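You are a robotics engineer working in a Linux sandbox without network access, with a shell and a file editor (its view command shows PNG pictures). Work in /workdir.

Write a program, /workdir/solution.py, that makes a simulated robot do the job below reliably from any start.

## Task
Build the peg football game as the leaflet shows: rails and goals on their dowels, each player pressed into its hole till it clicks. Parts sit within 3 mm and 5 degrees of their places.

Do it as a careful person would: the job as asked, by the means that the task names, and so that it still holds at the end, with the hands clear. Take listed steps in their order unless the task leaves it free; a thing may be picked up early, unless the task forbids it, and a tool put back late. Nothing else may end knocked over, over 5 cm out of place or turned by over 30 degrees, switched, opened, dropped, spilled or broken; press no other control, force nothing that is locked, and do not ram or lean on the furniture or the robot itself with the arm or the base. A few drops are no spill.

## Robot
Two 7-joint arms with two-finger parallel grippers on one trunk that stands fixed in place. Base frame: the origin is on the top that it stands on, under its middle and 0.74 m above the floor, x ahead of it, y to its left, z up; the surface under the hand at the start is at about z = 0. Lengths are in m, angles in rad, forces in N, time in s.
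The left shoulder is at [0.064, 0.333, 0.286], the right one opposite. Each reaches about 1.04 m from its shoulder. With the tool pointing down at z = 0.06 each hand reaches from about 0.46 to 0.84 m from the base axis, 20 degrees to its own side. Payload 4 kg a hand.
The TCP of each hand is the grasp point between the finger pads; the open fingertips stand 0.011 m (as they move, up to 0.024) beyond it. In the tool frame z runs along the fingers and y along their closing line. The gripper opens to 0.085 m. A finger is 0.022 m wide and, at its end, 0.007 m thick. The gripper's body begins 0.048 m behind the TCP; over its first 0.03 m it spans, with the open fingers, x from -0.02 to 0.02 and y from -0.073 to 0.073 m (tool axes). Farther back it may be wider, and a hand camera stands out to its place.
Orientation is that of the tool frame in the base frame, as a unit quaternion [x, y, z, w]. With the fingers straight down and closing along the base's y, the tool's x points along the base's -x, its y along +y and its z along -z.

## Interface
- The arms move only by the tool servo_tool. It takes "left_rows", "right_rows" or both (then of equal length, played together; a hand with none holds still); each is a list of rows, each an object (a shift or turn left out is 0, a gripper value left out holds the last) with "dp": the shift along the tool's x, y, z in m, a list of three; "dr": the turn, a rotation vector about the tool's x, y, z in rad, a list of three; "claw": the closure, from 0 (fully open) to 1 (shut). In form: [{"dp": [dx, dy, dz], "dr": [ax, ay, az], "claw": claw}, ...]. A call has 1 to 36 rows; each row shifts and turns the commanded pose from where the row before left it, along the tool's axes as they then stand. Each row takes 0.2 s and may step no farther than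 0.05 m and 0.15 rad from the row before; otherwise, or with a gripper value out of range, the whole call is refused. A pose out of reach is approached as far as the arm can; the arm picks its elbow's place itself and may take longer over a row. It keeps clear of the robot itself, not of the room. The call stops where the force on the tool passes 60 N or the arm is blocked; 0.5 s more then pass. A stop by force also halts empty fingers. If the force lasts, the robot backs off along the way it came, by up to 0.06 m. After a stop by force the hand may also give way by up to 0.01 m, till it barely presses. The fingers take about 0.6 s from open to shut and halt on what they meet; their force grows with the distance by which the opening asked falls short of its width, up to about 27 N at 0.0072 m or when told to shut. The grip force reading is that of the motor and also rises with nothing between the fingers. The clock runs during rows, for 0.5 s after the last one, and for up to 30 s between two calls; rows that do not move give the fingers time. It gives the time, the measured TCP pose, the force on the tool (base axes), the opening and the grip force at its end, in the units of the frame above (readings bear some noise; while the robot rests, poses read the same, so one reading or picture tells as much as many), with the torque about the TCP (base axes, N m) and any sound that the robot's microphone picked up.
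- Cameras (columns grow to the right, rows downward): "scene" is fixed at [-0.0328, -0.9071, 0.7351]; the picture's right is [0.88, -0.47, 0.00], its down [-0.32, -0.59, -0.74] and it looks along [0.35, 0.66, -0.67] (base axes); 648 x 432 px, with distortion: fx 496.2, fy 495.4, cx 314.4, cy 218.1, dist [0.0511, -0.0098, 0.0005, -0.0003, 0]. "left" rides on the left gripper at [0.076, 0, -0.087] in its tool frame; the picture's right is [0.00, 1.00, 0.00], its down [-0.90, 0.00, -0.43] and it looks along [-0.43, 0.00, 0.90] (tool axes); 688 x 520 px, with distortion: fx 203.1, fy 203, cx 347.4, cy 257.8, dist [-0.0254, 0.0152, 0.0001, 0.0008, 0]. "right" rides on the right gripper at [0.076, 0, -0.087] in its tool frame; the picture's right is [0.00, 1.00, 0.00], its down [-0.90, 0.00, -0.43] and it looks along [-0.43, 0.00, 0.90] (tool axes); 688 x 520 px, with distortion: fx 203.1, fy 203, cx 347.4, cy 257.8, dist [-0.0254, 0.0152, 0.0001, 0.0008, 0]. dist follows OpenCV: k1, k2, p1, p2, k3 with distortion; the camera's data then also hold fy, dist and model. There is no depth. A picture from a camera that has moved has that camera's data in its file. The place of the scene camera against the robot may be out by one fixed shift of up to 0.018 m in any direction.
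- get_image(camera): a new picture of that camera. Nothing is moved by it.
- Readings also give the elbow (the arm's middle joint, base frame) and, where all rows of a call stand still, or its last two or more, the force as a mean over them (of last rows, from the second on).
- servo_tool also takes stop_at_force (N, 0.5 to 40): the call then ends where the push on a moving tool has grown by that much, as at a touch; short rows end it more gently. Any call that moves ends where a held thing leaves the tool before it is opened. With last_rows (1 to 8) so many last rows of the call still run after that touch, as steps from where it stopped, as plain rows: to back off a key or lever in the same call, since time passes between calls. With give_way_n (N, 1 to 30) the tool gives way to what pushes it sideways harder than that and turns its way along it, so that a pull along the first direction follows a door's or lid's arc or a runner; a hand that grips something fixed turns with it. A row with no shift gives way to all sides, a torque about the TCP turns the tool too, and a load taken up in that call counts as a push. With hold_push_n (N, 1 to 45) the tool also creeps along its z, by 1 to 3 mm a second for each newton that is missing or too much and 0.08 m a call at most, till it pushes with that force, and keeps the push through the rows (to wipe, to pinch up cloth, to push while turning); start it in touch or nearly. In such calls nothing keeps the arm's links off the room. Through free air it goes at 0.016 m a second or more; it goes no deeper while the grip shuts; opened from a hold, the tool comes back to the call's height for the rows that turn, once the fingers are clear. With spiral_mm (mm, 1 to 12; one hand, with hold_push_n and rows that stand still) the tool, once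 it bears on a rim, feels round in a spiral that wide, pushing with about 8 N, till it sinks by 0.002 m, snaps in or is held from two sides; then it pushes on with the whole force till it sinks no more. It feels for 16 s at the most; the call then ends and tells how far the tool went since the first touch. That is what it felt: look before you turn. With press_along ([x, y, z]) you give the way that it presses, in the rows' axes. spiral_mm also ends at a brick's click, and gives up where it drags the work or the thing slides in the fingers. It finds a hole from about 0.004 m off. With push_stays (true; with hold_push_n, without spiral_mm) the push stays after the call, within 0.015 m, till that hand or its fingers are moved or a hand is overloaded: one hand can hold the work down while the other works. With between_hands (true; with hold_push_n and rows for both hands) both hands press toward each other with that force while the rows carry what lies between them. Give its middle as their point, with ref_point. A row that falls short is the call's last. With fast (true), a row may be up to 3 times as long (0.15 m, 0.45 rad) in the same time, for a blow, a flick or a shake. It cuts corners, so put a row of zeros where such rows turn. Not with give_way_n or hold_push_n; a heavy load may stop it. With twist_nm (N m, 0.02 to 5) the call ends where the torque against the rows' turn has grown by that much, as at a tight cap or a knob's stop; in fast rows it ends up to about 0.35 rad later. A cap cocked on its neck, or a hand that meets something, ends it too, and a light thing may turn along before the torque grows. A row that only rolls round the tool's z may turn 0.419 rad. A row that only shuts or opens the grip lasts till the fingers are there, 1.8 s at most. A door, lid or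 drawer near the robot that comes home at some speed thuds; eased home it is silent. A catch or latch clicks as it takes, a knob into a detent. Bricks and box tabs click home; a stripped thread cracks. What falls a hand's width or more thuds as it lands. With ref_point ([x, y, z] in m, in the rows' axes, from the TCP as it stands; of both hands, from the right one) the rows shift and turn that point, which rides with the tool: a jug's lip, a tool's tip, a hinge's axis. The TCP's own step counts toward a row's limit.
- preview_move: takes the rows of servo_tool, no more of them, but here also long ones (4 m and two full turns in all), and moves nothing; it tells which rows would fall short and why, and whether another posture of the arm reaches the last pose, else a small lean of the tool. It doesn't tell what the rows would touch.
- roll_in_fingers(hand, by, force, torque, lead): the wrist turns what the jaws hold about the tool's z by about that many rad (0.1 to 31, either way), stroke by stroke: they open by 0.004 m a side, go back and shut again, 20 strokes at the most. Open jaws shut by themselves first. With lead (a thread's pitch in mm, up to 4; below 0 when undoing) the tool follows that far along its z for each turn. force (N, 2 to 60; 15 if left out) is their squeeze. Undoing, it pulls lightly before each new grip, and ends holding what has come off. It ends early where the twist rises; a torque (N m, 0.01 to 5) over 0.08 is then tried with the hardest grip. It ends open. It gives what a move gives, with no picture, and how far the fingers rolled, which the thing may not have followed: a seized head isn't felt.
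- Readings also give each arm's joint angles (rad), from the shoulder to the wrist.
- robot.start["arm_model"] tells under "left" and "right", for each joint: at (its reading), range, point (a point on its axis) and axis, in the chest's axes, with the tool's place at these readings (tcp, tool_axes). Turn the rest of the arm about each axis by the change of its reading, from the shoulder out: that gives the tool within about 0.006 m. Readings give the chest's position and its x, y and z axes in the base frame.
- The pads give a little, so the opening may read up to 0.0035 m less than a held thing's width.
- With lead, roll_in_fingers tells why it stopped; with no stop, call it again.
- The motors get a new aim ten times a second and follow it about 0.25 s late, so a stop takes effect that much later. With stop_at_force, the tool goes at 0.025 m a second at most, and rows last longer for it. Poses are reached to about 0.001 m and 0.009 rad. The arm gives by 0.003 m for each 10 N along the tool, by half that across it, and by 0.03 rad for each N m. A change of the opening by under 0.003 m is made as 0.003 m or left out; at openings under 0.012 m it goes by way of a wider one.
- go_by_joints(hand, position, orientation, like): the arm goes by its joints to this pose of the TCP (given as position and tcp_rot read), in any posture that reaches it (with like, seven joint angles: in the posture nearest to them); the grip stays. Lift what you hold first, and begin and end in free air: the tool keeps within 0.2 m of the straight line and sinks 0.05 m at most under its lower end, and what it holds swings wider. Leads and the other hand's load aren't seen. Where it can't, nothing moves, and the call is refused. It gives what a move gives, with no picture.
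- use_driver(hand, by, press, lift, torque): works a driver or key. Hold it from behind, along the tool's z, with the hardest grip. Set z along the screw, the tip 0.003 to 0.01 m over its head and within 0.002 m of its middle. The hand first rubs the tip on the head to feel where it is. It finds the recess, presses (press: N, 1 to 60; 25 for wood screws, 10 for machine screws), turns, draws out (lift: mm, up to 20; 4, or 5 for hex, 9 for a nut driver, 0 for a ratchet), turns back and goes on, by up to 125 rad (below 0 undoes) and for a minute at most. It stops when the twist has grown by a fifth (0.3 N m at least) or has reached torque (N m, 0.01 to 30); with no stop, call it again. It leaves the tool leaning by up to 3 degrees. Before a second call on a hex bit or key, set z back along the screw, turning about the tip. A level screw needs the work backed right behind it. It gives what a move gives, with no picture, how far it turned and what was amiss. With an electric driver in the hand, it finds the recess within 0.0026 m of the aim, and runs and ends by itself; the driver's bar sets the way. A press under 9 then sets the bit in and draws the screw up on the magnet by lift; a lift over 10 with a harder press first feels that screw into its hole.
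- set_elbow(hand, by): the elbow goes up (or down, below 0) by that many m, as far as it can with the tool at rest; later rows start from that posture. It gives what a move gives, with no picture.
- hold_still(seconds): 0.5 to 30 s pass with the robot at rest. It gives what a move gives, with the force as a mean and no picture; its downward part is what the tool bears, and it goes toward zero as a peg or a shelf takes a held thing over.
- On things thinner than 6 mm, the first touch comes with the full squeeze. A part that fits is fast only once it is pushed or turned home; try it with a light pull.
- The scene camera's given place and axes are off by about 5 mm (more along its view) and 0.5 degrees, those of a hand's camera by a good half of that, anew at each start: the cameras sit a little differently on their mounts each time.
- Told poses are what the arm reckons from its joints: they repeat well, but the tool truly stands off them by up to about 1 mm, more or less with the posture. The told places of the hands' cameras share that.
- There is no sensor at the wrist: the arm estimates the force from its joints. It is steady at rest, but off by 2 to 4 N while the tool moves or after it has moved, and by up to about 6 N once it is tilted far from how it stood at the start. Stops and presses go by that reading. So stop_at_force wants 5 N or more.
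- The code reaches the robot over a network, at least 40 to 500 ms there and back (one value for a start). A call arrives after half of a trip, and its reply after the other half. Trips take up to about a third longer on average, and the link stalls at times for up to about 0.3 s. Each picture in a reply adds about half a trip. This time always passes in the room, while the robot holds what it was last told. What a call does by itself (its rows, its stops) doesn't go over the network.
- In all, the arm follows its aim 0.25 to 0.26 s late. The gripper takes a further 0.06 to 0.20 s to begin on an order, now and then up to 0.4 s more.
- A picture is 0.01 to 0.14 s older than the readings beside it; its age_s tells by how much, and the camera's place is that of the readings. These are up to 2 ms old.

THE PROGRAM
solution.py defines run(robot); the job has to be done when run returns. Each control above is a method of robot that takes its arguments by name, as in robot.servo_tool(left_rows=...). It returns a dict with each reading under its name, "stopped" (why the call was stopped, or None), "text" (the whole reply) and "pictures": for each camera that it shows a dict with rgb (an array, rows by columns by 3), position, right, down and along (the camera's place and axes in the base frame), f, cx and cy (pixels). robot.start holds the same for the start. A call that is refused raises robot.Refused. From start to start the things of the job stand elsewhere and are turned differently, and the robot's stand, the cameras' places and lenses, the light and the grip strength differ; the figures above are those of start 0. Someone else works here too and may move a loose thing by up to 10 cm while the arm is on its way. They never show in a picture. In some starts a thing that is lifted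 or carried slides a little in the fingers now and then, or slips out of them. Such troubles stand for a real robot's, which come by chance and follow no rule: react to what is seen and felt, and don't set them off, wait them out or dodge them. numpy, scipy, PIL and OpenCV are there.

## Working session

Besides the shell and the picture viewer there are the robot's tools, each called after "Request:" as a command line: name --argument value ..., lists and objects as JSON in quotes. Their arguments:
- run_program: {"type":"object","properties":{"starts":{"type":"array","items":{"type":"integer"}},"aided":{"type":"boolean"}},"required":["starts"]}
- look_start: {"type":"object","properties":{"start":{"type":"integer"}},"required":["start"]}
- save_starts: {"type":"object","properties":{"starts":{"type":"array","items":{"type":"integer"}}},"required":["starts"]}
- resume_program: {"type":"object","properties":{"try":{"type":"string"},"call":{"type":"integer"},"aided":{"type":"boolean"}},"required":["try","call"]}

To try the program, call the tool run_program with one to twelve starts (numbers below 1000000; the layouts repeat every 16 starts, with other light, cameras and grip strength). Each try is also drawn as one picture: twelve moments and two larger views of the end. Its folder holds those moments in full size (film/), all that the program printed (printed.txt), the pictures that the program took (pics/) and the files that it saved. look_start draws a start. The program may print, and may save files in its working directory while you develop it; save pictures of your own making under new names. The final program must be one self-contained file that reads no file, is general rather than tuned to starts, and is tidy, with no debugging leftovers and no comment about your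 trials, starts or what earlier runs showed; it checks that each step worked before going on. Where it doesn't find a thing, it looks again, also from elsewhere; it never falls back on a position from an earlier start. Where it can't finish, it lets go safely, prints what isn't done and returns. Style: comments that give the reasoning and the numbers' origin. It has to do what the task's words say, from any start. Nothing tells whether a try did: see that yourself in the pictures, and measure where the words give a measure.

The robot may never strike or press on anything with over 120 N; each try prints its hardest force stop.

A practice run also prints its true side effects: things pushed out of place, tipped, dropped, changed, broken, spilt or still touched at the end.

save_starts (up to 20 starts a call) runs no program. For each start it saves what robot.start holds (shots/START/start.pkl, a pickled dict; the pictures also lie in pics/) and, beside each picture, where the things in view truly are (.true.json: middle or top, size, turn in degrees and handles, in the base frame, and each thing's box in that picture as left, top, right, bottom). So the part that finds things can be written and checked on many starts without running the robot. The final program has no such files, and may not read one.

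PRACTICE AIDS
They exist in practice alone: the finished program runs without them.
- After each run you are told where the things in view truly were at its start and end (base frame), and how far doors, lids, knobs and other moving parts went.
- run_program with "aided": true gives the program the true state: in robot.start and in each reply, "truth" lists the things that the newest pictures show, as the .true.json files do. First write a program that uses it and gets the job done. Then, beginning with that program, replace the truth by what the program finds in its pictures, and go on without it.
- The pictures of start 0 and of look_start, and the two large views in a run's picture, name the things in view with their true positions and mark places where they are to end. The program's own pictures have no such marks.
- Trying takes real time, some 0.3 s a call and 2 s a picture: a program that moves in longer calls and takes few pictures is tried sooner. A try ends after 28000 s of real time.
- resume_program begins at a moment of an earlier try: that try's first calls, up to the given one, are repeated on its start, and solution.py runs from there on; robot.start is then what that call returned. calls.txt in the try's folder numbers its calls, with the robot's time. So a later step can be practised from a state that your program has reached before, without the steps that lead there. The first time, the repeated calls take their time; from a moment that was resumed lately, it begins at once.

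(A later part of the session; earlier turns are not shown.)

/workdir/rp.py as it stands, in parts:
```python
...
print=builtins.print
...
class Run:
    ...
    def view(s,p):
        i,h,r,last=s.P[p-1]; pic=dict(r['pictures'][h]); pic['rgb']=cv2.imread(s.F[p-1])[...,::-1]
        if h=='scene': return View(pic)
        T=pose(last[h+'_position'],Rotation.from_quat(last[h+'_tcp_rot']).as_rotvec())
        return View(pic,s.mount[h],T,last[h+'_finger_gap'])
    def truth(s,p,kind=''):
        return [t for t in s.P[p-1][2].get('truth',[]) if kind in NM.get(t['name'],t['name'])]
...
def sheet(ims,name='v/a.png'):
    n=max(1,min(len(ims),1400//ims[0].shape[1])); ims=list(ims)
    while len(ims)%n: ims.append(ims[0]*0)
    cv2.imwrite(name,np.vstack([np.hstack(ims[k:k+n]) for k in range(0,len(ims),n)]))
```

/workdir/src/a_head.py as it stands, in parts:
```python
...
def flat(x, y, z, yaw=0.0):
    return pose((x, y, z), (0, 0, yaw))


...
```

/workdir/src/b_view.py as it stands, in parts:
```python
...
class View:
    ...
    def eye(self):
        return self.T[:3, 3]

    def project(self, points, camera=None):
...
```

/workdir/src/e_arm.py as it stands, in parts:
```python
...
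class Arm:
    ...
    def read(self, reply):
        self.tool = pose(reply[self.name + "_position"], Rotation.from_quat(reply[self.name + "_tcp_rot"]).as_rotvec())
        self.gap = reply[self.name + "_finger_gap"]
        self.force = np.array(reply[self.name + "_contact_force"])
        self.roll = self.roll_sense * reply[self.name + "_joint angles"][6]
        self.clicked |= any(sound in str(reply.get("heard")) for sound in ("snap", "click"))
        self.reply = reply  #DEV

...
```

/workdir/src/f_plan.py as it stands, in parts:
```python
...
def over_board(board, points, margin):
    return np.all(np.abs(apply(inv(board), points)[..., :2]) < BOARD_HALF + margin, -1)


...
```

```bash
cd /workdir && for f in rp.py lg.py exp.py ev.py tr.py t_plan.py t6.py t7.py x2.py; do echo "## $f"; cat $f; done; ls runs keep; ls runs/015*
```

```text
## rp.py
import glob,pickle,json,sys,re
exec(''.join(open(f).read() for f in sorted(glob.glob('src/[a-z]_*.py'))))
print=builtins.print
note=lambda *a:None
NM={'short end rail':'end rail','long side rail':'side rail'}
class Run:
    def __init__(s,run):
        s.d=d=(glob.glob(f'keep/{run}*')+glob.glob(f'runs/{run}*'))[0]; s.L=L=pickle.load(open(d+'/log.pkl','rb'))
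        s.F=[f for f in sorted(glob.glob(d+'/pics/*.png'),key=lambda f:int(f.split('/')[-1].split('_')[0])) if not f.split('/')[-1].startswith('000_')]
        s.mounts=[(int(m[0]),pose(np.array(m[1].split(),float)*MM,np.radians(np.array(m[2].split(),float)))) for m in re.findall(r'\[(\d+) \d+s p\d+\] mount \[(.*?)\] \[(.*?)\]',open((glob.glob(d+'/notes.txt')+[d+'/printed.txt'])[0]).read())]
        s.P=[]; last=L[0][2]; s.mount={'left':np.eye(4),'right':np.eye(4)}
        for i,(n,k,r) in enumerate(L):
            if 'right_position' in r: last=r
            if n=='get_image': s.P.append((i,k['camera'],r,last))
            for c,M in s.mounts:
                if c==i: s.mount[s.P[-1][1]]=M
    def view(s,p):
        i,h,r,last=s.P[p-1]; pic=dict(r['pictures'][h]); pic['rgb']=cv2.imread(s.F[p-1])[...,::-1]
        if h=='scene': return View(pic)
        T=pose(last[h+'_position'],Rotation.from_quat(last[h+'_tcp_rot']).as_rotvec())
        return View(pic,s.mount[h],T,last[h+'_finger_gap'])
    def truth(s,p,kind=''):
        return [t for t in s.P[p-1][2].get('truth',[]) if kind in NM.get(t['name'],t['name'])]
def draw(view,shape,T,half=40,scale=5,reach=1.5,at=None,label=''):
    pts,al=shape.contour(apply(inv(T),view.eye)); pts,al=apply(T,pts),al@T[:3,:3].T
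    c=np.round(view.project(T[:3,3]+0.015*UP) if at is None else at).astype(int)
    hx,hy=(half,half) if np.isscalar(half) else half
    im=cv2.getRectSubPix(view.rgb,(2*hx+1,2*hy+1),(float(c[0]),float(c[1]))); im=cv2.resize(np.clip(255*(im/255)**0.7,0,255).astype(np.uint8),None,fx=scale,fy=scale,interpolation=cv2.INTER_CUBIC)[...,::-1].copy()
    seen=view.sees(pts)
    if seen.any():
      good,uv,n=shape.measure(view,pts[seen],al[seen],reach); pr=view.project(pts[seen])
      for p,u,g in zip(pr,uv,good):
        ok=g and norm(p-u)<0.9
        cv2.circle(im,tuple(np.round((p-c+(hx,hy)+0.5)*scale-0.5).astype(int).tolist()),1,(0,255,0) if ok else (255,0,255),-1)
    cv2.putText(im,label,(4,16),0,0.5,(0,255,255),1)
    return im
def sheet(ims,name='v/a.png'):
    n=max(1,min(len(ims),1400//ims[0].shape[1])); ims=list(ims)
    while len(ims)%n: ims.append(ims[0]*0)
    cv2.imwrite(name,np.vstack([np.hstack(ims[k:k+n]) for k in range(0,len(ims),n)]))
## lg.py
import pickle,sys,glob,numpy as np
np.set_printoptions(suppress=True,precision=3,linewidth=220)
d=glob.glob(f'runs/{sys.argv[1]}*')[0]; L=pickle.load(open(d+'/log.pkl','rb'))
for i in range(int(sys.argv[2]),min(int(sys.argv[3])+1,len(L))):
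    n,k,r=L[i]
    h='left' if ('left_rows' in k or k.get('camera')=='left' or k.get('hand')=='left') else 'right'
    if n=='servo_tool': print(i,h[0],len(k[h+'_rows']),{a:b for a,b in k.items() if 'rows' not in a},r['time_s'],np.array(r[h+'_position']),'F',r[h+'_contact_force'],'gap',r[h+'_finger_gap'],np.array(r[h+'_joint angles']),r.get('heard') or '',(r['stopped'] or '')[:80], r['text'][:int(sys.argv[4])] if len(sys.argv)>4 else '')
    else: print(i,n,r['text'][:150].replace('\n',' ') if n!='get_image' else '')
## exp.py
"""python3 exp.py RUN file.py : solution.py = sources + experiment(b) with the arm model of that run"""
import sys,glob,pickle,subprocess
subprocess.run(['python3','build.py'])
d=glob.glob(f'runs/{sys.argv[1]}*')[0]; L=pickle.load(open(d+'/log.pkl','rb'))
s=open('solution.py').read()+'\n'+open(sys.argv[2]).read()+f'''

def run(robot):
    robot = Log(robot)
    robot.start = dict(robot.start, arm_model={L[0][2]['arm_model']!r})
    robot.start["chest position"] = {L[0][2]['chest position']!r}
    try:
        experiment(Builder(robot))
    finally:
        robot.save()
'''
open('solution.py','w').write(s); compile(s,'s','exec')
## ev.py
"""things that moved while not in the shut hand; and the held things' slides"""
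import pickle,sys,glob
exec(open('src/a_head.py').read())
np.set_printoptions(suppress=True,precision=0,linewidth=200)
for d in sorted(sum([glob.glob(f'runs/{a}*') for a in sys.argv[1:]],[])):
    L=pickle.load(open(d+'/log.pkl','rb')); print('==',d)
    prev=None; held={}
    for i,(n,k,r) in enumerate(L):
        t=r.get('truth')
        if not t or 'right_position' not in r: continue
        hands=[np.array(r[h+'_position']) for h in ('left','right')]
        if prev:
          for a in t:
            c=np.array(a['centre'])
            same=[b for b in prev if b['name']==a['name']]
            if not same: continue
            b=min(same,key=lambda b:norm(np.array(b['centre'])-c))
            dd=norm(np.array(b['centre'])-c); dy=abs(wrap(np.radians(a['yaw']-b['yaw'])))
            near=min(norm(c-h) for h in hands)
            cnt=sum(x['name']==a['name'] for x in t)==len(same)
            if cnt and (dd>0.0025 or dy>0.04 and 'player' not in a['name'] or abs(a['tilt']-b['tilt'])>6) and (near>(0.1 if 'rail' in a['name'] else 0.045) or 'board' in a['name']) and a['name']!='blue player':
                print(' ',i,n,round(r['time_s']),a['name'],np.array(b['centre'])*1000,b['yaw'],b['tilt'],'->',c*1000,a['yaw'],a['tilt'],'hand',min(hands,key=lambda h:norm(c-h))*1000,(r.get('stopped') or '')[:70])
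        prev=t
## tr.py
import pickle,sys,glob,numpy as np
d=glob.glob(f'runs/{sys.argv[1]}*')[0]; L=pickle.load(open(d+'/log.pkl','rb'))
for i in map(int,sys.argv[3:]):
    n,k,r=L[i]; print(i,n,r.get('time_s'))
    for t in r.get('truth',[]):
        if sys.argv[2] in t['name']: print('   ',{a:b for a,b in t.items() if a not in('box','size')})
## t_plan.py
import pickle,sys,time
exec(open('solution.py').read())
from truth import things
NM={'short end rail':'end rail','long side rail':'side rail'}
class R:
    def preview_move(s,**k): return {'text':'ok'}
out=[]
def note(*a):
    if a[0]=='plan': out.append((a[2][0],float(a[3]),int(a[8]),round(a[6][0]),round(a[7]*1000)))
for i in map(int,sys.argv[1:]):
    R.start=pickle.load(open(f'shots/{i}/start.pkl','rb')); b=Builder(R()); TT=things(i); sc=b.scene
    b.use=lambda arm:setattr(b,'arm',arm)
    t0=time.time(); b.start(); print('=====',i,[sc.missing(s) for s in SHAPES.values()],round(time.time()-t0,1))
    for t in TT:
        k=NM.get(t['name'],t['name'])
        if 'board' not in k and not any(norm(p.T[:2,3]-t['centre'][:2])<0.02 for p in sc.loose):
            T=flat(*t['centre'][:2],0.015 if 'player' in k else 0.004,np.radians(t['yaw'])); sc.loose.append(Part(SHAPES[k],T)); sc.homes.append((SHAPES[k],T))
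    pl=[p.T[:2,3] for p in sc.loose if p.shape.sort=='player']; lo=np.array([t['centre'][:2] for t in TT if 'player' in t['name']]).min(0)
    for x in range(3):
        for y in range(4):
            q=lo+(0.055*x,0.052*y)
            if sc.missing(SHAPES['blue player'])>0 and all(norm(q-p)>0.02 for p in pl): sc.loose.append(Part(SHAPES['blue player'],flat(*q,0.015)))
    t0=time.time(); out.clear()
    for p in sc.places:
        try:
            part,seat=b.choose(p); sc.loose.remove(part)
        except Trouble as e: print(e)
        p.filled=True
    print(round(time.time()-t0,1),round(sc.room().farthest,3),max(o[1] for o in out[:-6]),out[-6:])
## t6.py
import pickle,sys,time
exec(open('solution.py').read())
from truth import things
NM={'short end rail':'end rail','long side rail':'side rail'}
class R: pass
def note(*a): pass
for i in map(int,sys.argv[1:]):
    R.start=pickle.load(open(f'shots/{i}/start.pkl','rb')); b=Builder(R()); TT=things(i); sc=b.scene
    b.start(); print('==',i,sc.board[:3,3]/MM,[(t['centre'],t['yaw']) for t in TT if 'board' in t['name']])
    for p in sc.loose:
        c=[t for t in TT if NM.get(t['name'],t['name'])==p.shape.name]
        t=min(c,key=lambda t:norm(p.T[:2,3]-t['centre'][:2]))
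        if norm(p.T[:2,3]-t['centre'][:2])>0.006: print(p.shape.name,p.T[:3,3]/MM,t['centre'])
    print([(t['name'][0],t['centre'][:2]) for t in TT if 'player' in t['name']])
## t7.py
# a dry run of the searching code on old pictures
exec(open('rp.py').read())
import time
R=Run('011_start21')
v=[R.view(p) for p in (1,2,4)]
for s in SHAPES.values():
    t=time.time(); print(s.name,[(T[:3,3]/MM).round() for T in find_standing(v,s)],[len(sightings(x,s)) for x in v],round(time.time()-t,1))
## x2.py
def experiment(b):
    r=b.robot; R,Lf=b.arms
    def T(): return r.items[-1][2].get('truth') or last[0]
    last=[r.start['truth']]
    things=list(r.start['truth'])
    shift = [t for t in things if 'board' in t['name']][0]['centre'][1]>-0.05
    def now(t,p):
        c=[x for x in T() if x['name']==t['name']]
        return min(c,key=lambda x:norm(np.array(x['centre'])-p)) if c else None
    order=[t for t in things if t['name']=='red player'][:4]+[t for t in things if 'goal' in t['name']]+[t for t in things if 'rail' in t['name']]
    pos=[np.array(t['centre']) for t in order]
    n=0
    for rep in range(3):
        for j,t0 in enumerate(order):
            t=now(t0,pos[j])
            if t is None or t['tilt']>5 or norm(np.array(t['centre'])-pos[j])>0.12: continue
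            p=pos[j]=np.array(t['centre']); a=R if p[1]<(0.0 if shift else 0.05) else Lf
            b.use(a)
            player='player' in t['name']; goal='goal' in t['name']
            z=t['foot_top_z'][0]+(0.010+0.0268 if player else 0.0313 if goal else 0.0268)
            yaw=-0.6 if player else wrap(2*np.radians(t['yaw']))/2
            tool=hand_at((p[0],p[1],z),yaw)
            if player and a.strain(tool[None])[0]>3: continue
            op=0.08 if goal else 0.03
            try:
                a.travel(shifted(tool,0.04*UP),gap=op); a.go([tool],step=0.01); a.set_gap(0)
                if a.gap<0.01: a.set_gap(op); a.rise(0.06); continue
                tool=a.aim; n+=1
                h0=apply(inv(a.tool),now(t,p)['centre']); lost=False
                far=shifted(tool,(0,0.22*(1 if a is R else -1)*(1 if p[1]<0 or a is Lf else -1),0.1))
                for k,(g,st) in enumerate(((shifted(tool,0.016*UP),0.005),(shifted(tool,0.05*UP),0.02),(shifted(tool,0.1*UP),0.03),(far,0.04),(shifted(tool,0.1*UP),0.04),(shifted(tool,0.025*UP),0.03))):
                    s=a.play([g],step=st)
                    x=now(t,apply(a.tool,h0)); h=apply(inv(a.tool),x['centre'])
                    if s or a.gap<0.008:
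                        a.play([]); x=now(t,a.tool[:3,3]*(1,1,0))
                        note('DROP lift',n,t['name'],'leg',k,a.tool[:3,3]/MM,'from',p/MM,'to',np.array(x['centre'])/MM,x['yaw'],x['tilt'],a.reply.get('heard')); lost=True; pos[j]=np.array(x['centre']); break
                    if norm(h-h0)>0.0017: note('SLIDE lift',n,t['name'],'leg',k,(h-h0)/MM,x['tilt']); tool=tool@pose(h0-h); h0=h
                if not lost: a.play([shifted(tool,-0.001*UP)],step=0.005,stop_at_force=6)
                a.set_gap(op); a.rise(0.06)
            except Trouble as e:
                note('trouble',e); a.set_gap(op); a.rise(0.06)
    note('lifts',n)
keep:
011_start18
011_start19
011_start21
011_start23
011_start25
011_start27
011_start28
011_start30
015_start40
015_start41
015_start43
015_start45
015_start46
015_start47
015_start48

runs:
002_start0
003_start0
004_start0
005_start0
006_start0
007_start0
008_start0
009_start0
010_start17
010_start26
011_start18
011_start19
011_start21
011_start23
011_start25
011_start27
011_start28
011_start30
012_start19
013_start18
014_start0
014_start18
014_start23
014_start25
014_start32
014_start33
014_start34
014_start35
014_start36
014_start37
014_start38
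014_start39
015_start40
015_start41
015_start42
015_start43
015_start44
015_start45
015_start46
015_start47
015_start48
015_start49
015_start50
015_start51
runs/015_start40:
calls.txt
film
film.png
log.pkl
notes.txt
pics
printed.txt
solution.py

runs/015_start41:
calls.txt
film
film.png
log.pkl
notes.txt
pics
printed.txt
solution.py

runs/015_start42:
calls.txt
film
film.png
log.pkl
notes.txt
pics
printed.txt
solution.py

runs/015_start43:
calls.txt
film
film.png
log.pkl
notes.txt
pics
printed.txt
solution.py

runs/015_start44:
calls.txt
film
film.png
log.pkl
notes.txt
pics
printed.txt
solution.py

runs/015_start45:
calls.txt
film
film.png
log.pkl
notes.txt
pics
printed.txt
solution.py

runs/015_start46:
calls.txt
film
film.png
log.pkl
notes.txt
pics
printed.txt
solution.py

runs/015_start47:
calls.txt
film
film.png
log.pkl
notes.txt
pics
printed.txt
solution.py

runs/015_start48:
calls.txt
film
film.png
log.pkl
notes.txt
pics
printed.txt
solution.py

runs/015_start49:
calls.txt
film
film.png
log.pkl
notes.txt
pics
printed.txt
solution.py

runs/015_start50:
calls.txt
film
film.png
log.pkl
notes.txt
pics
printed.txt
solution.py

runs/015_start51:
calls.txt
film
film.png
log.pkl
notes.txt
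pics
printed.txt
solution.py
```

View /workdir/start0/pics/000_scene.png

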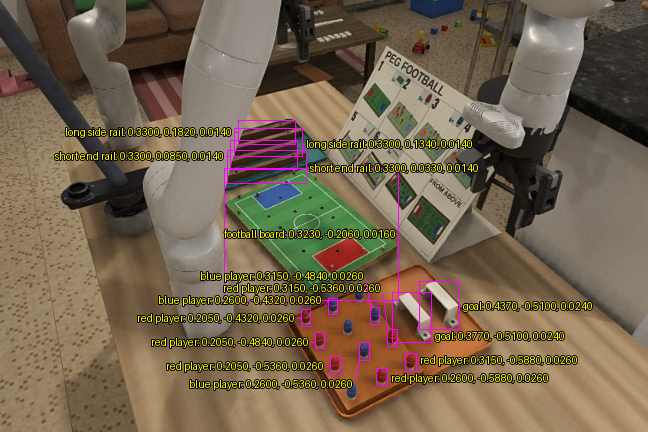

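```bash
cd /workdir && for s in 41 46 47; do echo == $s; head -c 3500 keep/015_start$s/notes.txt | cut -c1-220; done
```

```text
== 41
[10 36s p4] mount [-1.94  0.51 -0.97] [-0.14  0.11  0.07] -0.004643692637765167 [0.08 0.21]
[16 45s p6] found end rail [329.97  31.52   4.48] 0 0
[16 45s p6] found end rail [372.23  83.72   4.51] 179 0
[16 45s p6] found side rail [330.53 180.98   4.55] 180 0
[16 45s p6] found side rail [330.4  133.     4.76] 180 0
[22 62s p8] found goal [ 436.68 -510.77    5.79] 180 0
[22 62s p8] found goal [ 376.63 -510.28    5.1 ] 0 0
[28 73s p10] found red player [ 259.05 -588.3    15.93] 0 0
[28 73s p10] found red player [ 313.86 -588.71   15.55] 0 0
[28 73s p10] found red player [ 314.   -536.84   15.2 ] 0 0
[28 73s p10] found red player [ 203.79 -484.05   15.6 ] 0 0
[28 73s p10] found red player [ 203.68 -431.67   15.5 ] 0 0
[28 73s p10] found red player [ 203.24 -536.13   15.8 ] 0 0
[28 73s p10] found blue player [ 314.63 -432.21   15.16] 0 0
[28 73s p10] found blue player [ 314.41 -484.12   14.67] 0 0
[28 73s p10] found blue player [ 203.28 -588.2    14.98] 0 0
[28 73s p10] found blue player [ 259.07 -484.26   14.99] 0 0
[28 73s p10] found blue player [ 259.08 -431.78   14.87] 0 0
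[28 73s p10] found blue player [ 258.83 -536.04   15.34] 0 0
[29 73s p10] plan the red player at (-105, 0) mm on the board right 0.0 [ 313.86 -588.71   15.55] grip [ 0.   0.  26.8] 0.03 0.0 headings [-45.  21.]
[31 78s p11] confirm [ 0.42  0.5  -0.  ] 0.97 36
[33 81s p12] confirm [-0.44  0.14 -0.  ] 0.88 67
[33 81s p12] neighbour red player 0.0 0
[35 84s p13] both [ 0.01  0.   -0.01] 0.97 0.94 [ 314.14 -588.22   15.95] [-0.08  0.   -0.  ]
[36 86s p13] gripped 14.9 [ 0.8 -0.2 -0.6] [ 0.17 -0.03 26.25]
[39 92s p14] in hand [-0.2  -0.22 -0.03] [0.04 0.3  0.  ] 0.86 49 14.9 
[41 97s p15] in hand [-0.66 -0.15  0.01] [ 0.04  1.89 -0.  ] 0.84 49 14.9 
[46 105s p15] stage 1 [0.29 0.35 6.85] [ 1.  -1.9 -0.3] False [0.35, 0.12, 0.39]
[52 112s p15] press 6 [[-0.0, 0.3, 3.8, 15.7], [0.1, -0.0, 1.0, 13.0]] True
[55 114s p15] plan the red player at (-65, 55) mm on the board right 0.0 [ 250.87 -598.45   15.93] grip [ 0.   0.  26.8] 0.03 0.0 headings [-60.  21.]
[57 119s p16] confirm [ 6.3  -4.88  0.  ] 0.44 36
[57 119s p16] ## the red player at (-65, 55) mm on the board: the red player is not where it was
[63 128s p18] found red player [ 258.75 -587.76   15.31] 0 0
[64 128s p18] plan the red player at (-65, 55) mm on the board right 0.0 [ 314.42 -535.94   14.37] grip [ 0.   0.  26.8] 0.03 0.0 headings [-45.  21.]
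[66 133s p19] confirm [-0.55 -0.39 -0.  ] 1.0 36
[68 136s p20] confirm [-0.47  0.84 -0.  ] 0.91 67
[68 136s p20] neighbour blue player 0.0 0
[68 136s p20] neighbour blue player 0.0 0
[71 140s p21] both [ 0.05 -0.03 -0.08] 0.94 0.88 [ 313.95 -536.2    15.55] [ 0.03  0.06 -0.  ]
[73 143s p21] gripped 14.9 [ 0.6 -0.9 -0.2] [-0.55 -0.67 27.15]
[76 149s p22] in hand [-0.61 -0.5   0.03] [0.08 0.1  0.  ] 0.75 55 14.9 
[77 152s p22] stopped stopped in row 8 (right hand): the held thing left the tool; the commanded pose is now the measured one None
[77 152s p22] ## the red player at (-65, 55) mm on the board: the right hand was stopped: stopped in row 8 (right hand): the held thing left the tool; the commanded pose is now the measured one
[77 152s p22] DROPPED red player [ 338.6 -218.2   88.3]
[136 262s p43] plan the red player at (-65, 55) mm on the board left 0.49 [ 204.62 -431.7    16.38] grip [-5.89  0.   29.19] 0.03 20.0 headings [-75. -54.]
[144 280s p47] mount [-1.58  1.38 -1.12] [ 0.16 -0.01  0.19] -0.004685463089512068 [0.09 0.22]
[146 288s p47] ## the red player at (-65, 55
== 46
[10 38s p4] mount [-0.6   1.63 -2.07] [-0.07  0.17 -0.06] -0.004580297745905056 [0.09 0.22]
[16 46s p6] found end rail [325.34  82.37   4.85] 180 0
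[16 46s p6] found end rail [325.32  29.71   4.72] 0 0
[16 46s p6] found side rail [325.68 178.9    5.24] 0 0
[16 46s p6] found side rail [325.64 131.02   5.12] 0 0
[22 64s p8] found goal [ 437.52 -509.73    5.71] 180 0
[22 64s p8] found goal [ 377.51 -509.63    5.42] 0 0
[28 74s p10] found red player [ 314.97 -588.32   15.93] 0 0
[28 74s p10] found red player [ 259.9  -588.42   15.63] 0 0
[28 74s p10] found red player [ 315.04 -535.64   14.83] 0 0
[28 74s p10] found red player [ 204.04 -536.05   15.9 ] 0 0
[28 74s p10] found red player [ 204.28 -483.68   15.91] 0 0
[28 74s p10] found red player [ 203.69 -431.26   14.74] 0 0
[28 74s p10] found blue player [ 314.99 -483.87   14.41] 0 0
[28 74s p10] found blue player [ 259.73 -431.7    14.72] 0 0
[28 74s p10] found blue player [ 315.03 -431.16   14.17] 0 0
[28 74s p10] found blue player [ 259.55 -483.84   14.69] 0 0
[28 74s p10] found blue player [ 259.71 -536.11   15.06] 0 0
[28 74s p10] found blue player [ 204.07 -588.47   15.31] 0 0
[29 74s p10] plan the red player at (-105, 0) mm on the board right 0.0 [ 314.97 -588.32   15.93] grip [ 0.   0.  26.8] 0.03 0.0 headings [-45.  46.]
[31 80s p11] confirm [ 0.06  0.58 -0.  ] 1.0 36
[33 83s p12] confirm [-0.15  0.01 -0.  ] 0.85 67
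[33 83s p12] neighbour red player 0.0 0
[35 86s p13] both [ 0.04 -0.01 -0.33] 0.93 0.9 [ 315.01 -587.71   15.53] [-0.02  0.   -0.  ]
[36 89s p13] gripped 14.7 [-2.   0.7  1.6] [ 0.05 -0.29 27.17]
[39 96s p14] in hand [-0.71  0.2   0.02] [-0.04  1.46  0.  ] 0.94 49 14.7 
[41 100s p15] in hand [ 1.01  0.02 -0.03] [ 0.01 -2.31  0.  ] 0.94 49 14.7 
[46 109s p15] stage 1 [0.09 0.17 4.33] [-1.4  0.9 -0.9] False [-0.18, -0.32, -0.1]
[51 115s p15] press 5 [[-0.1, 0.1, 1.7, 10.5], [-0.0, -0.0, -1.0, 12.5]] True
[54 118s p15] plan the red player at (-65, 55) mm on the board right 0.0 [ 251.5  -597.79   15.63] grip [ 0.   0.  26.8] 0.03 0.0 headings [-60.  31.]
[56 123s p16] confirm [6.53 0.53 0.  ] 0.58 36
[56 123s p16] ## the red player at (-65, 55) mm on the board: the red player is not where it was
[62 131s p18] found red player [ 259.49 -588.08   15.75] 0 0
[63 131s p18] plan the red player at (-65, 55) mm on the board right 0.0 [ 314.82 -535.98   14.79] grip [ 0.   0.  26.8] 0.03 0.0 headings [-45.  31.]
[65 137s p19] confirm [ 0.19  0.13 -0.  ] 1.0 36
[67 140s p20] confirm [-0.54  0.47 -0.  ] 0.88 67
[67 140s p20] neighbour blue player 0.0 2
[67 140s p20] neighbour blue player 0.5 2
[69 143s p21] both [ 0.18  0.11 -0.07] 0.9 0.88 [ 315.1  -535.67   15.59] [ 0.04  0.11 -0.  ]
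[71 147s p21] gripped 14.7 [-0.4  0.3  0.2] [-0.29  0.22 27.21]
[73 152s p21] stopped stopped in row 13 (right hand): the held thing left the tool; the commanded pose is now the measured one None
[73 152s p21] ## the red player at (-65, 55) mm on the board: the right hand was stopped: stopped in row 13 (right hand): the held thing left the tool; the commanded pose is now the measured one
[73 152s p21] DROPPED red player [ 365.8 -125.5  125.2]
[132 275s p42] plan the red player at (-65, 55) mm on the board left 0.51 [ 205.07 -432.17   15.36] grip [-5.89  0.   29.19] 0.03 20.0 headings [-75. -44.]
[140 293s p46] mount [ 3.21  2.49 -0.1 ] [-0.01 -0.08  0.04] -0.002199992322564361 [0.07 0.18]
[142 300s p46] ## the red player at (-65, 55) mm on the board: the left hand did not arrive
[194 404s p64] plan the r
== 47
[9 30s p4] mount [ 0.44 -2.69 -1.27] [-0.09 -0.05  0.59] 0.002902387560496877 [0.09 0.23]
[15 38s p6] found end rail [317.85  30.47   4.86] 0 0
[15 38s p6] found end rail [318.08  83.13   4.8 ] 0 0
[15 38s p6] found side rail [318.2  131.68   5.05] 0 0
[15 38s p6] found side rail [318.44 179.65   4.97] 0 0
[24 62s p10] mount [ 0.96 -3.29  5.53] [-0.01 -0.05 -0.16] 0.004699740584986162 [0.1  0.23]
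[30 72s p12] found goal [ 437.45 -511.34    4.85] 180 0
[30 72s p12] found goal [ 377.33 -511.21    4.59] 0 0
[36 79s p14] found red player [ 315.   -589.2    15.74] 0 0
[36 79s p14] found red player [ 260.21 -589.12   15.95] 0 0
[36 79s p14] found red player [ 315.13 -537.19   15.68] 0 0
[36 79s p14] found red player [ 204.61 -537.2    15.6 ] 0 0
[36 79s p14] found red player [ 204.59 -484.98   15.42] 0 0
[36 79s p14] found red player [ 204.45 -432.75   15.86] 0 0
[36 79s p14] found blue player [ 315.19 -433.05   15.34] 0 0
[36 79s p14] found blue player [ 260.22 -537.4    15.2 ] 0 0
[36 79s p14] found blue player [ 204.56 -589.47   15.01] 0 0
[36 79s p14] found blue player [ 315.21 -484.77   14.69] 0 0
[36 79s p14] found blue player [ 259.93 -433.04   15.13] 0 0
[36 79s p14] found blue player [ 259.98 -485.15   15.29] 0 0
[37 79s p14] plan the red player at (-105, 0) mm on the board right 0.0 [ 315.   -589.2    15.74] grip [ 0.   0.  26.8] 0.03 0.0 headings [-45.  52.]
[39 83s p15] confirm [-0.02  0.06 -0.  ] 1.0 36
[41 85s p16] confirm [-0.27 -0.07 -0.  ] 0.9 67
[41 85s p16] neighbour red player 0.43 14
[43 88s p17] both [0.11 0.12 0.15] 0.96 0.93 [ 314.96 -589.08   15.98] [-0.02  0.04 -0.  ]
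[45 91s p17] gripped 14.8 [-0.4  0.4 -0.3] [-0.09 -0.18 26.63]
[48 97s p18] in hand [-0.01 -0.91 -0.05] [0.12 0.53 0.  ] 0.85 52 14.8 
[49 98s p18] stopped stopped in row 3 (right hand): the held thing left the tool; the commanded pose is now the measured one None
[49 98s p18] ## the red player at (-105, 0) mm on the board: the right hand was stopped: stopped in row 3 (right hand): the held thing left the tool; the commanded pose is now the measured one
[49 98s p18] DROPPED red player [ 275.9 -103.8  112.8]
[109 210s p39] plan the red player at (-105, 0) mm on the board left 0.58 [ 204.78 -433.05   15.54] grip [-5.89  0.   29.19] 0.03 20.0 headings [-75. -38.]
[111 224s p39] ## the red player at (-105, 0) mm on the board: the left hand did not arrive
[163 314s p57] plan the red player at (-105, 0) mm on the board right 0.7 [ 315.08 -537.13   15.25] grip [ 0.   0.  26.8] 0.03 0.0 headings [-45.  52.]
[165 317s p58] confirm [-0.29 -0.02 -0.  ] 1.0 36
[167 319s p59] confirm [-0.1   0.11 -0.  ] 0.91 67
[167 319s p59] neighbour blue player 0.21 19
[169 322s p60] both [0.06 0.09 0.28] 0.96 0.94 [ 314.83 -537.04   15.67] [ 0.01  0.06 -0.  ]
[171 325s p60] gripped 14.8 [0.6 1.  1.2] [ 0.24 -0.48 27.43]
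[174 330s p61] in hand [-0.62  0.01  0.05] [-0.   -0.11  0.  ] 0.94 49 14.8 
[175 333s p61] ## the red player at (-105, 0) mm on the board: the right hand was stopped: stopped in row 8 (right hand): the force on the tool changed by as much as was asked; the commanded pose now lies on the row's li
[178 339s p62] in hand [ 0.48 -0.33 -0.04] [0.06 0.13 0.  ] 0.94 50 14.8 
[232 437s p80] plan the red player at (-105, 0) mm on the board right 0.7 [ 260.01 -589.84   15.87] grip [ 0.   0.  26.8] 0.03 0.0 headings [-45.  52.]
[234 440s p81] confirm [-0.27  0.01 -0.  ] 1.0 36
[236 442s p82] confirm [-0.21  0.14 -0.  ] 0.91 67
[236 442s p82]
```

```bash
cd /workdir && cat > t8.py <<'E'
exec(open('rp.py').read())
ims=[]
for run,ps in (('015_start41',(23,24,25)),('015_start46',(22,23,24)),('015_start47',(19,20,21))):
    R=Run(run)
    for p in ps:
        v=R.view(p)
        t=[t for t in R.truth(p,'red player') if over_board(flat(0.32,-0.19,0),np.array(t['centre']),0.1) and t['centre'][1]>-0.35]
        print(run,p,R.P[p-1][0],v.eye.round(3),[(x['centre'],x['yaw'],x['tilt']) for x in t])
        ims.append(cv2.resize(v.rgb.astype(np.uint8)[...,::-1],None,fx=0.675,fy=0.675,interpolation=cv2.INTER_AREA))
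sheet(ims)
E
python3 t8.py
```

```text
015_start41 23 80 [ 0.41 -0.19  0.28] [([0.386, -0.168, 0.034], -23.0, 0), ([0.315, -0.214, 0.029], -99.0, 90)]
015_start41 24 83 [ 0.3  -0.15  0.28] [([0.386, -0.168, 0.034], -23.0, 0), ([0.315, -0.214, 0.029], -99.0, 90)]
015_start41 25 86 [ 0.35 -0.29  0.28] [([0.386, -0.168, 0.034], -23.0, 0), ([0.315, -0.214, 0.029], -99.0, 90)]
015_start46 22 76 [ 0.42 -0.08  0.28] [([0.31, -0.086, 0.033], 2.0, 0), ([0.362, -0.123, 0.029], 0.0, 90)]
015_start46 23 79 [ 0.4  -0.19  0.28] [([0.31, -0.086, 0.033], 2.0, 0), ([0.362, -0.123, 0.029], 0.0, 90)]
015_start46 24 82 [ 0.31 -0.08  0.28] [([0.31, -0.086, 0.033], 2.0, 0), ([0.362, -0.123, 0.029], 0.0, 90)]
015_start47 19 52 [ 0.32 -0.04  0.27] [([0.276, -0.102, 0.042], -3.0, 5)]
015_start47 20 55 [ 0.34 -0.15  0.27] [([0.276, -0.102, 0.042], -3.0, 5)]
015_start47 21 58 [ 0.2  -0.08  0.27] [([0.276, -0.102, 0.042], -3.0, 5)]
```

View /workdir/v/a.png

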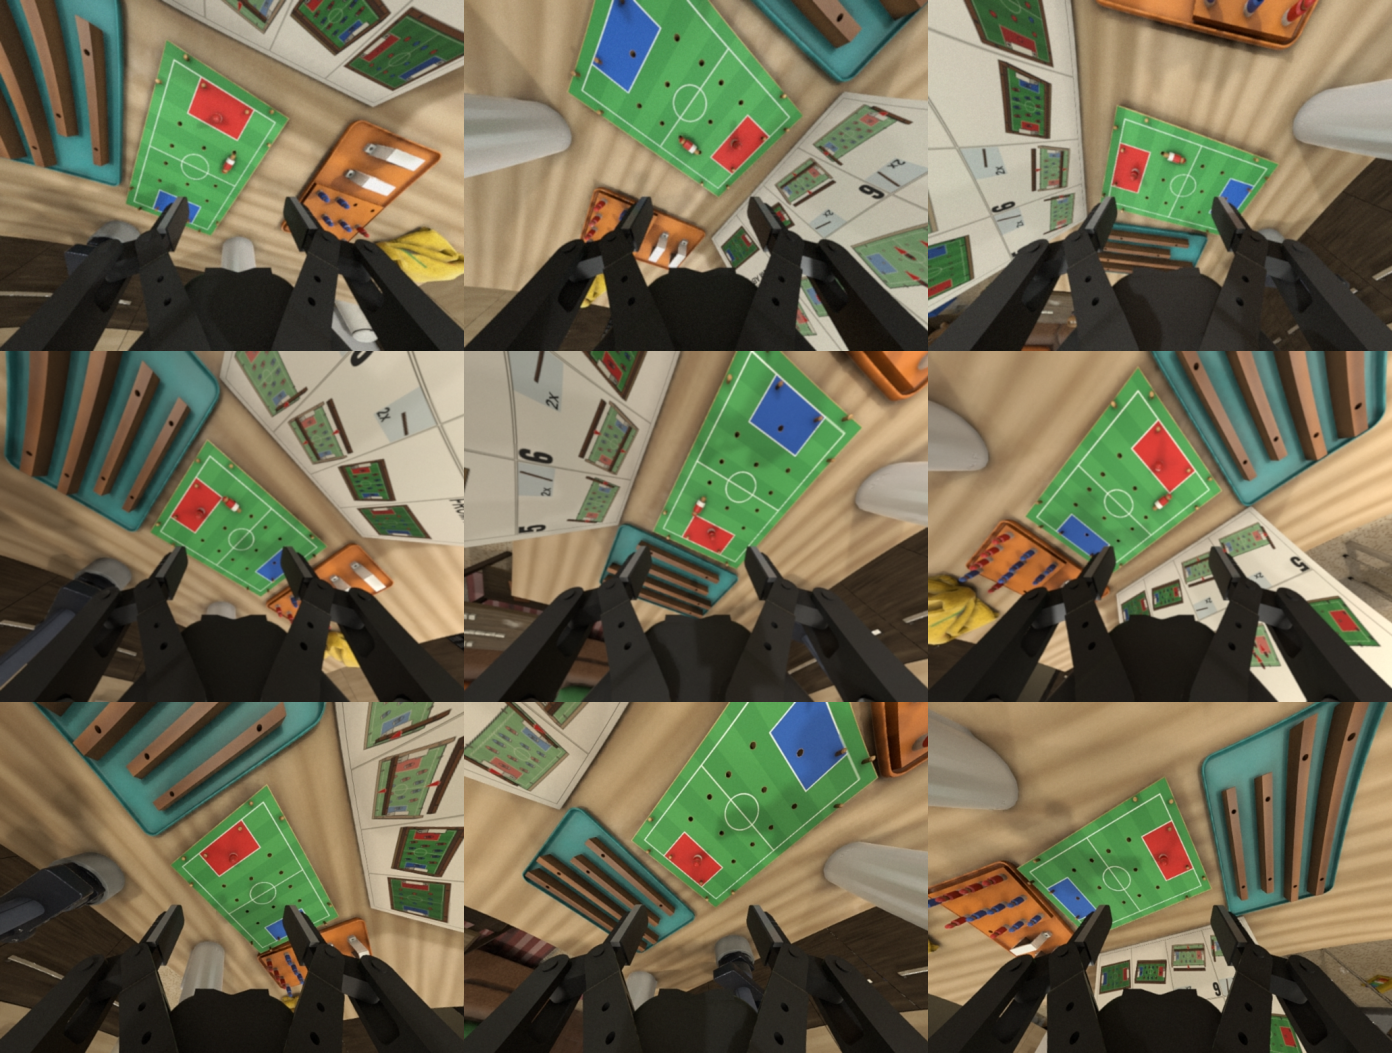

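```bash
cd /workdir && cat > t8.py <<'E'
exec(open('rp.py').read())
for run in ('015_start41','015_start46','015_start47'):
    R=Run(run); last=None
    for i,(n,k,r) in enumerate(R.L):
        if i<45: continue
        for t in r.get('truth',[]):
            if 'player' in t['name'] and 3<t['tilt'] and t['centre'][2]<0.05 and t['centre'][1]>-0.35:
                key=(tuple(t['centre']),t['yaw'],t['tilt'])
                if key!=last and i<700: print(run,i,r.get('time_s'),key)
                last=key
                break
ims=[]
for run,ps in (('015_start41',(23,24,25)),('015_start46',(22,23,24)),('015_start47',(19,20,21))):
    R=Run(run)
    for p in ps:
        v=R.view(p)
        t=[t for t in R.truth(p,'red player') if t['tilt']>3][0]
        c=v.project(np.array(t['centre']))
        im=cv2.getRectSubPix(v.rgb,(61,61),(float(c[0]),float(c[1]))); ims.append(cv2.resize(im,None,fx=7,fy=7,interpolation=cv2.INTER_CUBIC).clip(0,255).astype(np.uint8)[...,::-1])
sheet(ims)
E
python3 t8.py | head -120
```

```text
015_start41 77 152.0 ((0.315, -0.214, 0.029), -99.0, 90)
015_start41 210 409.2 ((0.312, -0.213, 0.029), -105.0, 90)
015_start41 214 414.8 ((0.31, -0.216, 0.028), -107.0, 90)
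015_start41 217 418.1 ((0.31, -0.216, 0.029), -107.0, 90)
015_start41 219 420.3 ((0.31, -0.216, 0.028), -107.0, 90)
015_start41 290 547.1 ((0.31, -0.216, 0.029), -107.0, 90)
015_start41 294 551.6 ((0.31, -0.216, 0.028), -107.0, 90)
015_start41 367 679.3 ((0.31, -0.216, 0.029), -107.0, 90)
015_start46 73 152.2 ((0.362, -0.123, 0.03), -3.0, 85)
015_start46 74 None ((0.362, -0.123, 0.029), 0.0, 90)
015_start46 205 427.3 ((0.359, -0.123, 0.029), 0.0, 90)
015_start46 337 687.6 ((0.342, -0.124, 0.029), -179.0, 90)
015_start46 338 None ((0.332, -0.124, 0.029), -179.0, 90)
015_start47 49 98.3 ((0.276, -0.102, 0.042), -3.0, 5)
015_start47 175 332.9 ((0.277, -0.101, 0.038), -4.0, 8)
015_start47 246 459.1 ((0.277, -0.101, 0.038), -4.0, 9)
015_start47 316 588.4 ((0.277, -0.101, 0.038), -4.0, 10)
015_start47 317 590.0 ((0.277, -0.101, 0.038), -4.0, 9)
015_start47 515 950.2 ((0.277, -0.101, 0.038), -4.0, 8)
```

View /workdir/v/a.png

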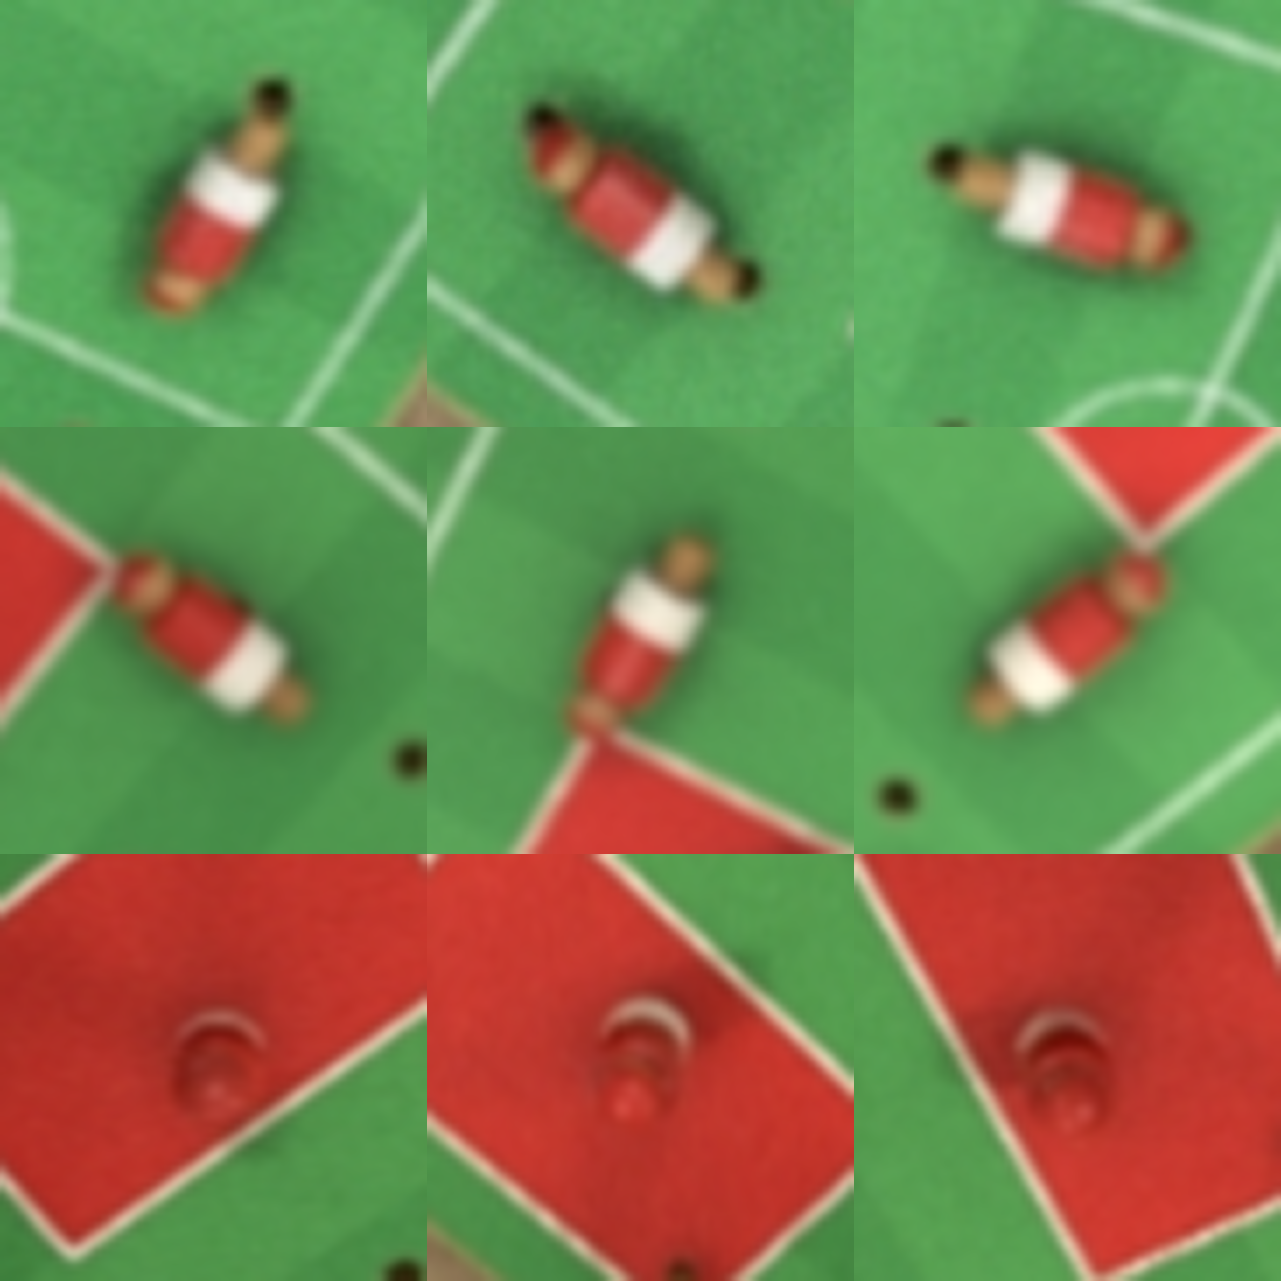

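```bash
cd /workdir && for s in 43 45 48; do echo == $s; grep -n -B9 -A4 DROPPED keep/015_start$s/notes.txt | cut -c1-230; done; grep -c DROPPED runs/01[0-5]*/notes.txt runs/01[0-4]*/printed.txt 2>/dev/null | grep -v ':0'; grep -h "DROP" runs/014*/printed.txt | cut -c1-200
```

```text
== 43
165-[438 620s p92] pressed [ 0.64  0.09 -0.31] [-0.4  1.6 -0.6] False
166-[440 621s p92] pressing pose right [150.   0.] 0.14
167-[443 628s p92] pressed [-0.08 -0.56 -0.41] [ 1.3  1.2 -0.3] False
168-[446 636s p92] plan the end rail at (158, 0) mm on the board left 2.96 [295.05 389.81   4.96] grip [-63.43   0.    29.26] 0.028 22.0 headings [ -2. -88.]
169-[448 638s p93] confirm [ 1.56  1.95 -0.  ] 1.0 109
170-[450 640s p94] confirm [ 0.63 -0.01 -0.  ] 1.0 71
171-[453 644s p95] both [-0.25 -0.3  -0.06] 0.99 1.0 [296.47 391.43   4.68] [-0.52 -0.11  0.  ]
172-[455 646s p95] gripped 14.1 [-1.3  0.4 -1. ] [70.15  0.49  3.3 ]
173-[458 649s p96] ## the end rail at (158, 0) mm on the board: the end rail slipped out of the fingers
174:[458 649s p96] DROPPED end rail [232.2 391.2 126.8]
175-[464 655s p98] found end rail [293.96 394.94   4.49] 177 0
176-[465 655s p98] plan the end rail at (158, 0) mm on the board left 2.28 [293.96 394.94   4.49] grip [-63.43   0.    29.26] 0.028 22.0 headings [ -3. -88.]
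177-[467 666s p99] confirm [ 0.23 -0.34  0.  ] 1.0 108
178-[469 668s p100] confirm [-0.55  0.12  0.  ] 1.0 72
== 45
193-[501 676s p112] pressing pose right [0. 0.] 0.02
194-[504 682s p112] pressed [-0.92  0.09 -1.42] [ 0.4  1.7 -0.4] False
195-[506 683s p112] plan the end rail at (158, 0) mm on the board right 1.15 [329.23  85.32   4.3 ] grip [62.   0.  26.8] 0.028 0.0 headings [-0. -2.]
196-[508 685s p113] confirm [ 0.56 -0.43  0.  ] 1.0 116
197-[510 687s p114] confirm [-0.25  0.09  0.  ] 1.0 69
198-[512 689s p115] both [-0.04  0.12  0.07] 0.99 1.0 [329.69  85.04   4.68] [-0.07  0.33 -0.  ]
199-[513 691s p115] gripped 14.1 [-1.1  0.9  0.5] [-62.63  -0.72  26.69]
200-[514 692s p115] stopped stopped in row 4 (right hand): the held thing left the tool; the commanded pose is now the measured one None
201-[514 692s p115] ## the end rail at (158, 0) mm on the board: the right hand was stopped: stopped in row 4 (right hand): the held thing left the tool; the commanded pose is now the measured one
202:[514 692s p115] DROPPED end rail [392.1  85.1  47.4]
203-[520 698s p117] found end rail [330.68  87.69   4.78] 1 0
204-[521 698s p117] plan the end rail at (158, 0) mm on the board right 1.15 [330.68  87.69   4.78] grip [62.   0.  26.8] 0.028 0.0 headings [ 1. -2.]
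205-[523 708s p118] confirm [ 0.14  0.22 -0.  ] 1.0 114
206-[525 710s p119] confirm [-0.43 -0.23  0.  ] 1.0 69
207-[528 713s p120] both [-0.1   0.22  0.21] 0.98 0.98 [330.55  88.04   5.34] [-0.21  0.26 -0.  ]
208-[529 714s p120] gripped 14.1 [ 1.1  1.1 -0.9] [-62.4   -0.2   26.84]
209-[531 717s p120] stopped stopped in row 2 (right hand): the held thing left the tool; the commanded pose is now the measured one None
210-[531 717s p120] ## the end rail at (158, 0) mm on the board: the right hand was stopped: stopped in row 2 (right hand): the held thing left the tool; the commanded pose is now the measured one
211:[531 717s p120] DROPPED end rail [394.1  89.2 125.4]
212-[537 722s p122] found end rail [333.64  89.04   4.4 ] 1 0
213-[538 722s p122] plan the end rail at (158, 0) mm on the board right 1.18 [333.64  89.04   4.4 ] grip [62.   0.  26.8] 0.028 0.0 headings [ 1. -2.]
214-[540 733s p123] confirm [ 0.5   0.19 -0.  ] 1.0 114
215-[542 735s p124] confirm [-0.62  0.15  0.  ] 1.0 69
== 48
189-[461 674s p101] pressed [ 0.57 -0.23 -0.33] [ 0.8 -1.1  0.8] False
190-[463 676s p101] plan the side rail at (0, -103) mm on the board right 0.14 [325.95 133.72   4.8 ] grip [ 0.   0.  26.8] 0.028 0.0 headings [-0. 98.]
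191-[465 680s p102] confirm [ 3.22 -0.26 -0.  ] 1.0 103
192-[467 683s p103] confirm [0.44 0.08 0.  ] 1.0 84
193-[470 686s p104] both [-0.19 -0.08 -0.07] 0.98 0.96 [329.42 133.42   5.09] [-0.05 -0.    0.  ]
194-[471 688s p104] gripped 14.0 [-0.6 -2.6  1.6] [ 0.27  0.13 26.81]
195-[473 692s p104] HEARD thud
196-[473 692s p104] stopped stopped in row 2 (right hand): the held thing left the tool; the commanded pose is now the measured one thud
197-[473 692s p104] ## the side rail at (0, -103) mm on the board: the right hand was stopped: stopped in row 2 (right hand): the held thing left the tool; the commanded pose is now the measured one
198:[473 692s p104] DROPPED side rail [329.4 133.  124.2]
199-[479 698s p106] found side rail [329.29 132.24   4.91] 179 0
200-[480 698s p106] plan the side rail at (0, -103) mm on the board right 0.14 [329.29 132.24   4.91] grip [ 0.   0.  26.8] 0.028 0.0 headings [-1. 98.]
201-[482 708s p107] confirm [-0.7  -0.32 -0.  ] 1.0 106
202-[484 709s p108] confirm [0.66 0.35 0.  ] 1.0 86
runs/015_start41/notes.txt:1
runs/015_start43/notes.txt:1
runs/015_start45/notes.txt:2
runs/015_start46/notes.txt:1
runs/015_start47/notes.txt:1
runs/015_start48/notes.txt:1
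[119 192s p0] DROP lift 10 short end rail leg 1 [329.1  31.7  68. ] from [330.  33.  14.] to [331.  31.  14.] 0.0 0 None
[68 111s p0] DROP lift 6 goal leg 0 [ 436.6 -510.    48.7] from [ 437. -510.   24.] to [ 436. -486.   24.] 0.0 0 None
[213 334s p0] DROP lift 18 long side rail leg 3 [331.3 -82.7 134.6] from [330. 135.  14.] to [329. -21.  10.] 1.0 0 None
[107 196s p0] DROP lift 9 long side rail leg 2 [300.7 136.5 130.5] from [301. 136.  14.] to [303. 121.  11.] 3.0 90 None
[200 363s p0] DROP lift 17 short end rail leg 0 [350.9  65.8  47.5] from [349.  64.  14.] to [351.  56.  14.] 0.0 0 None
```

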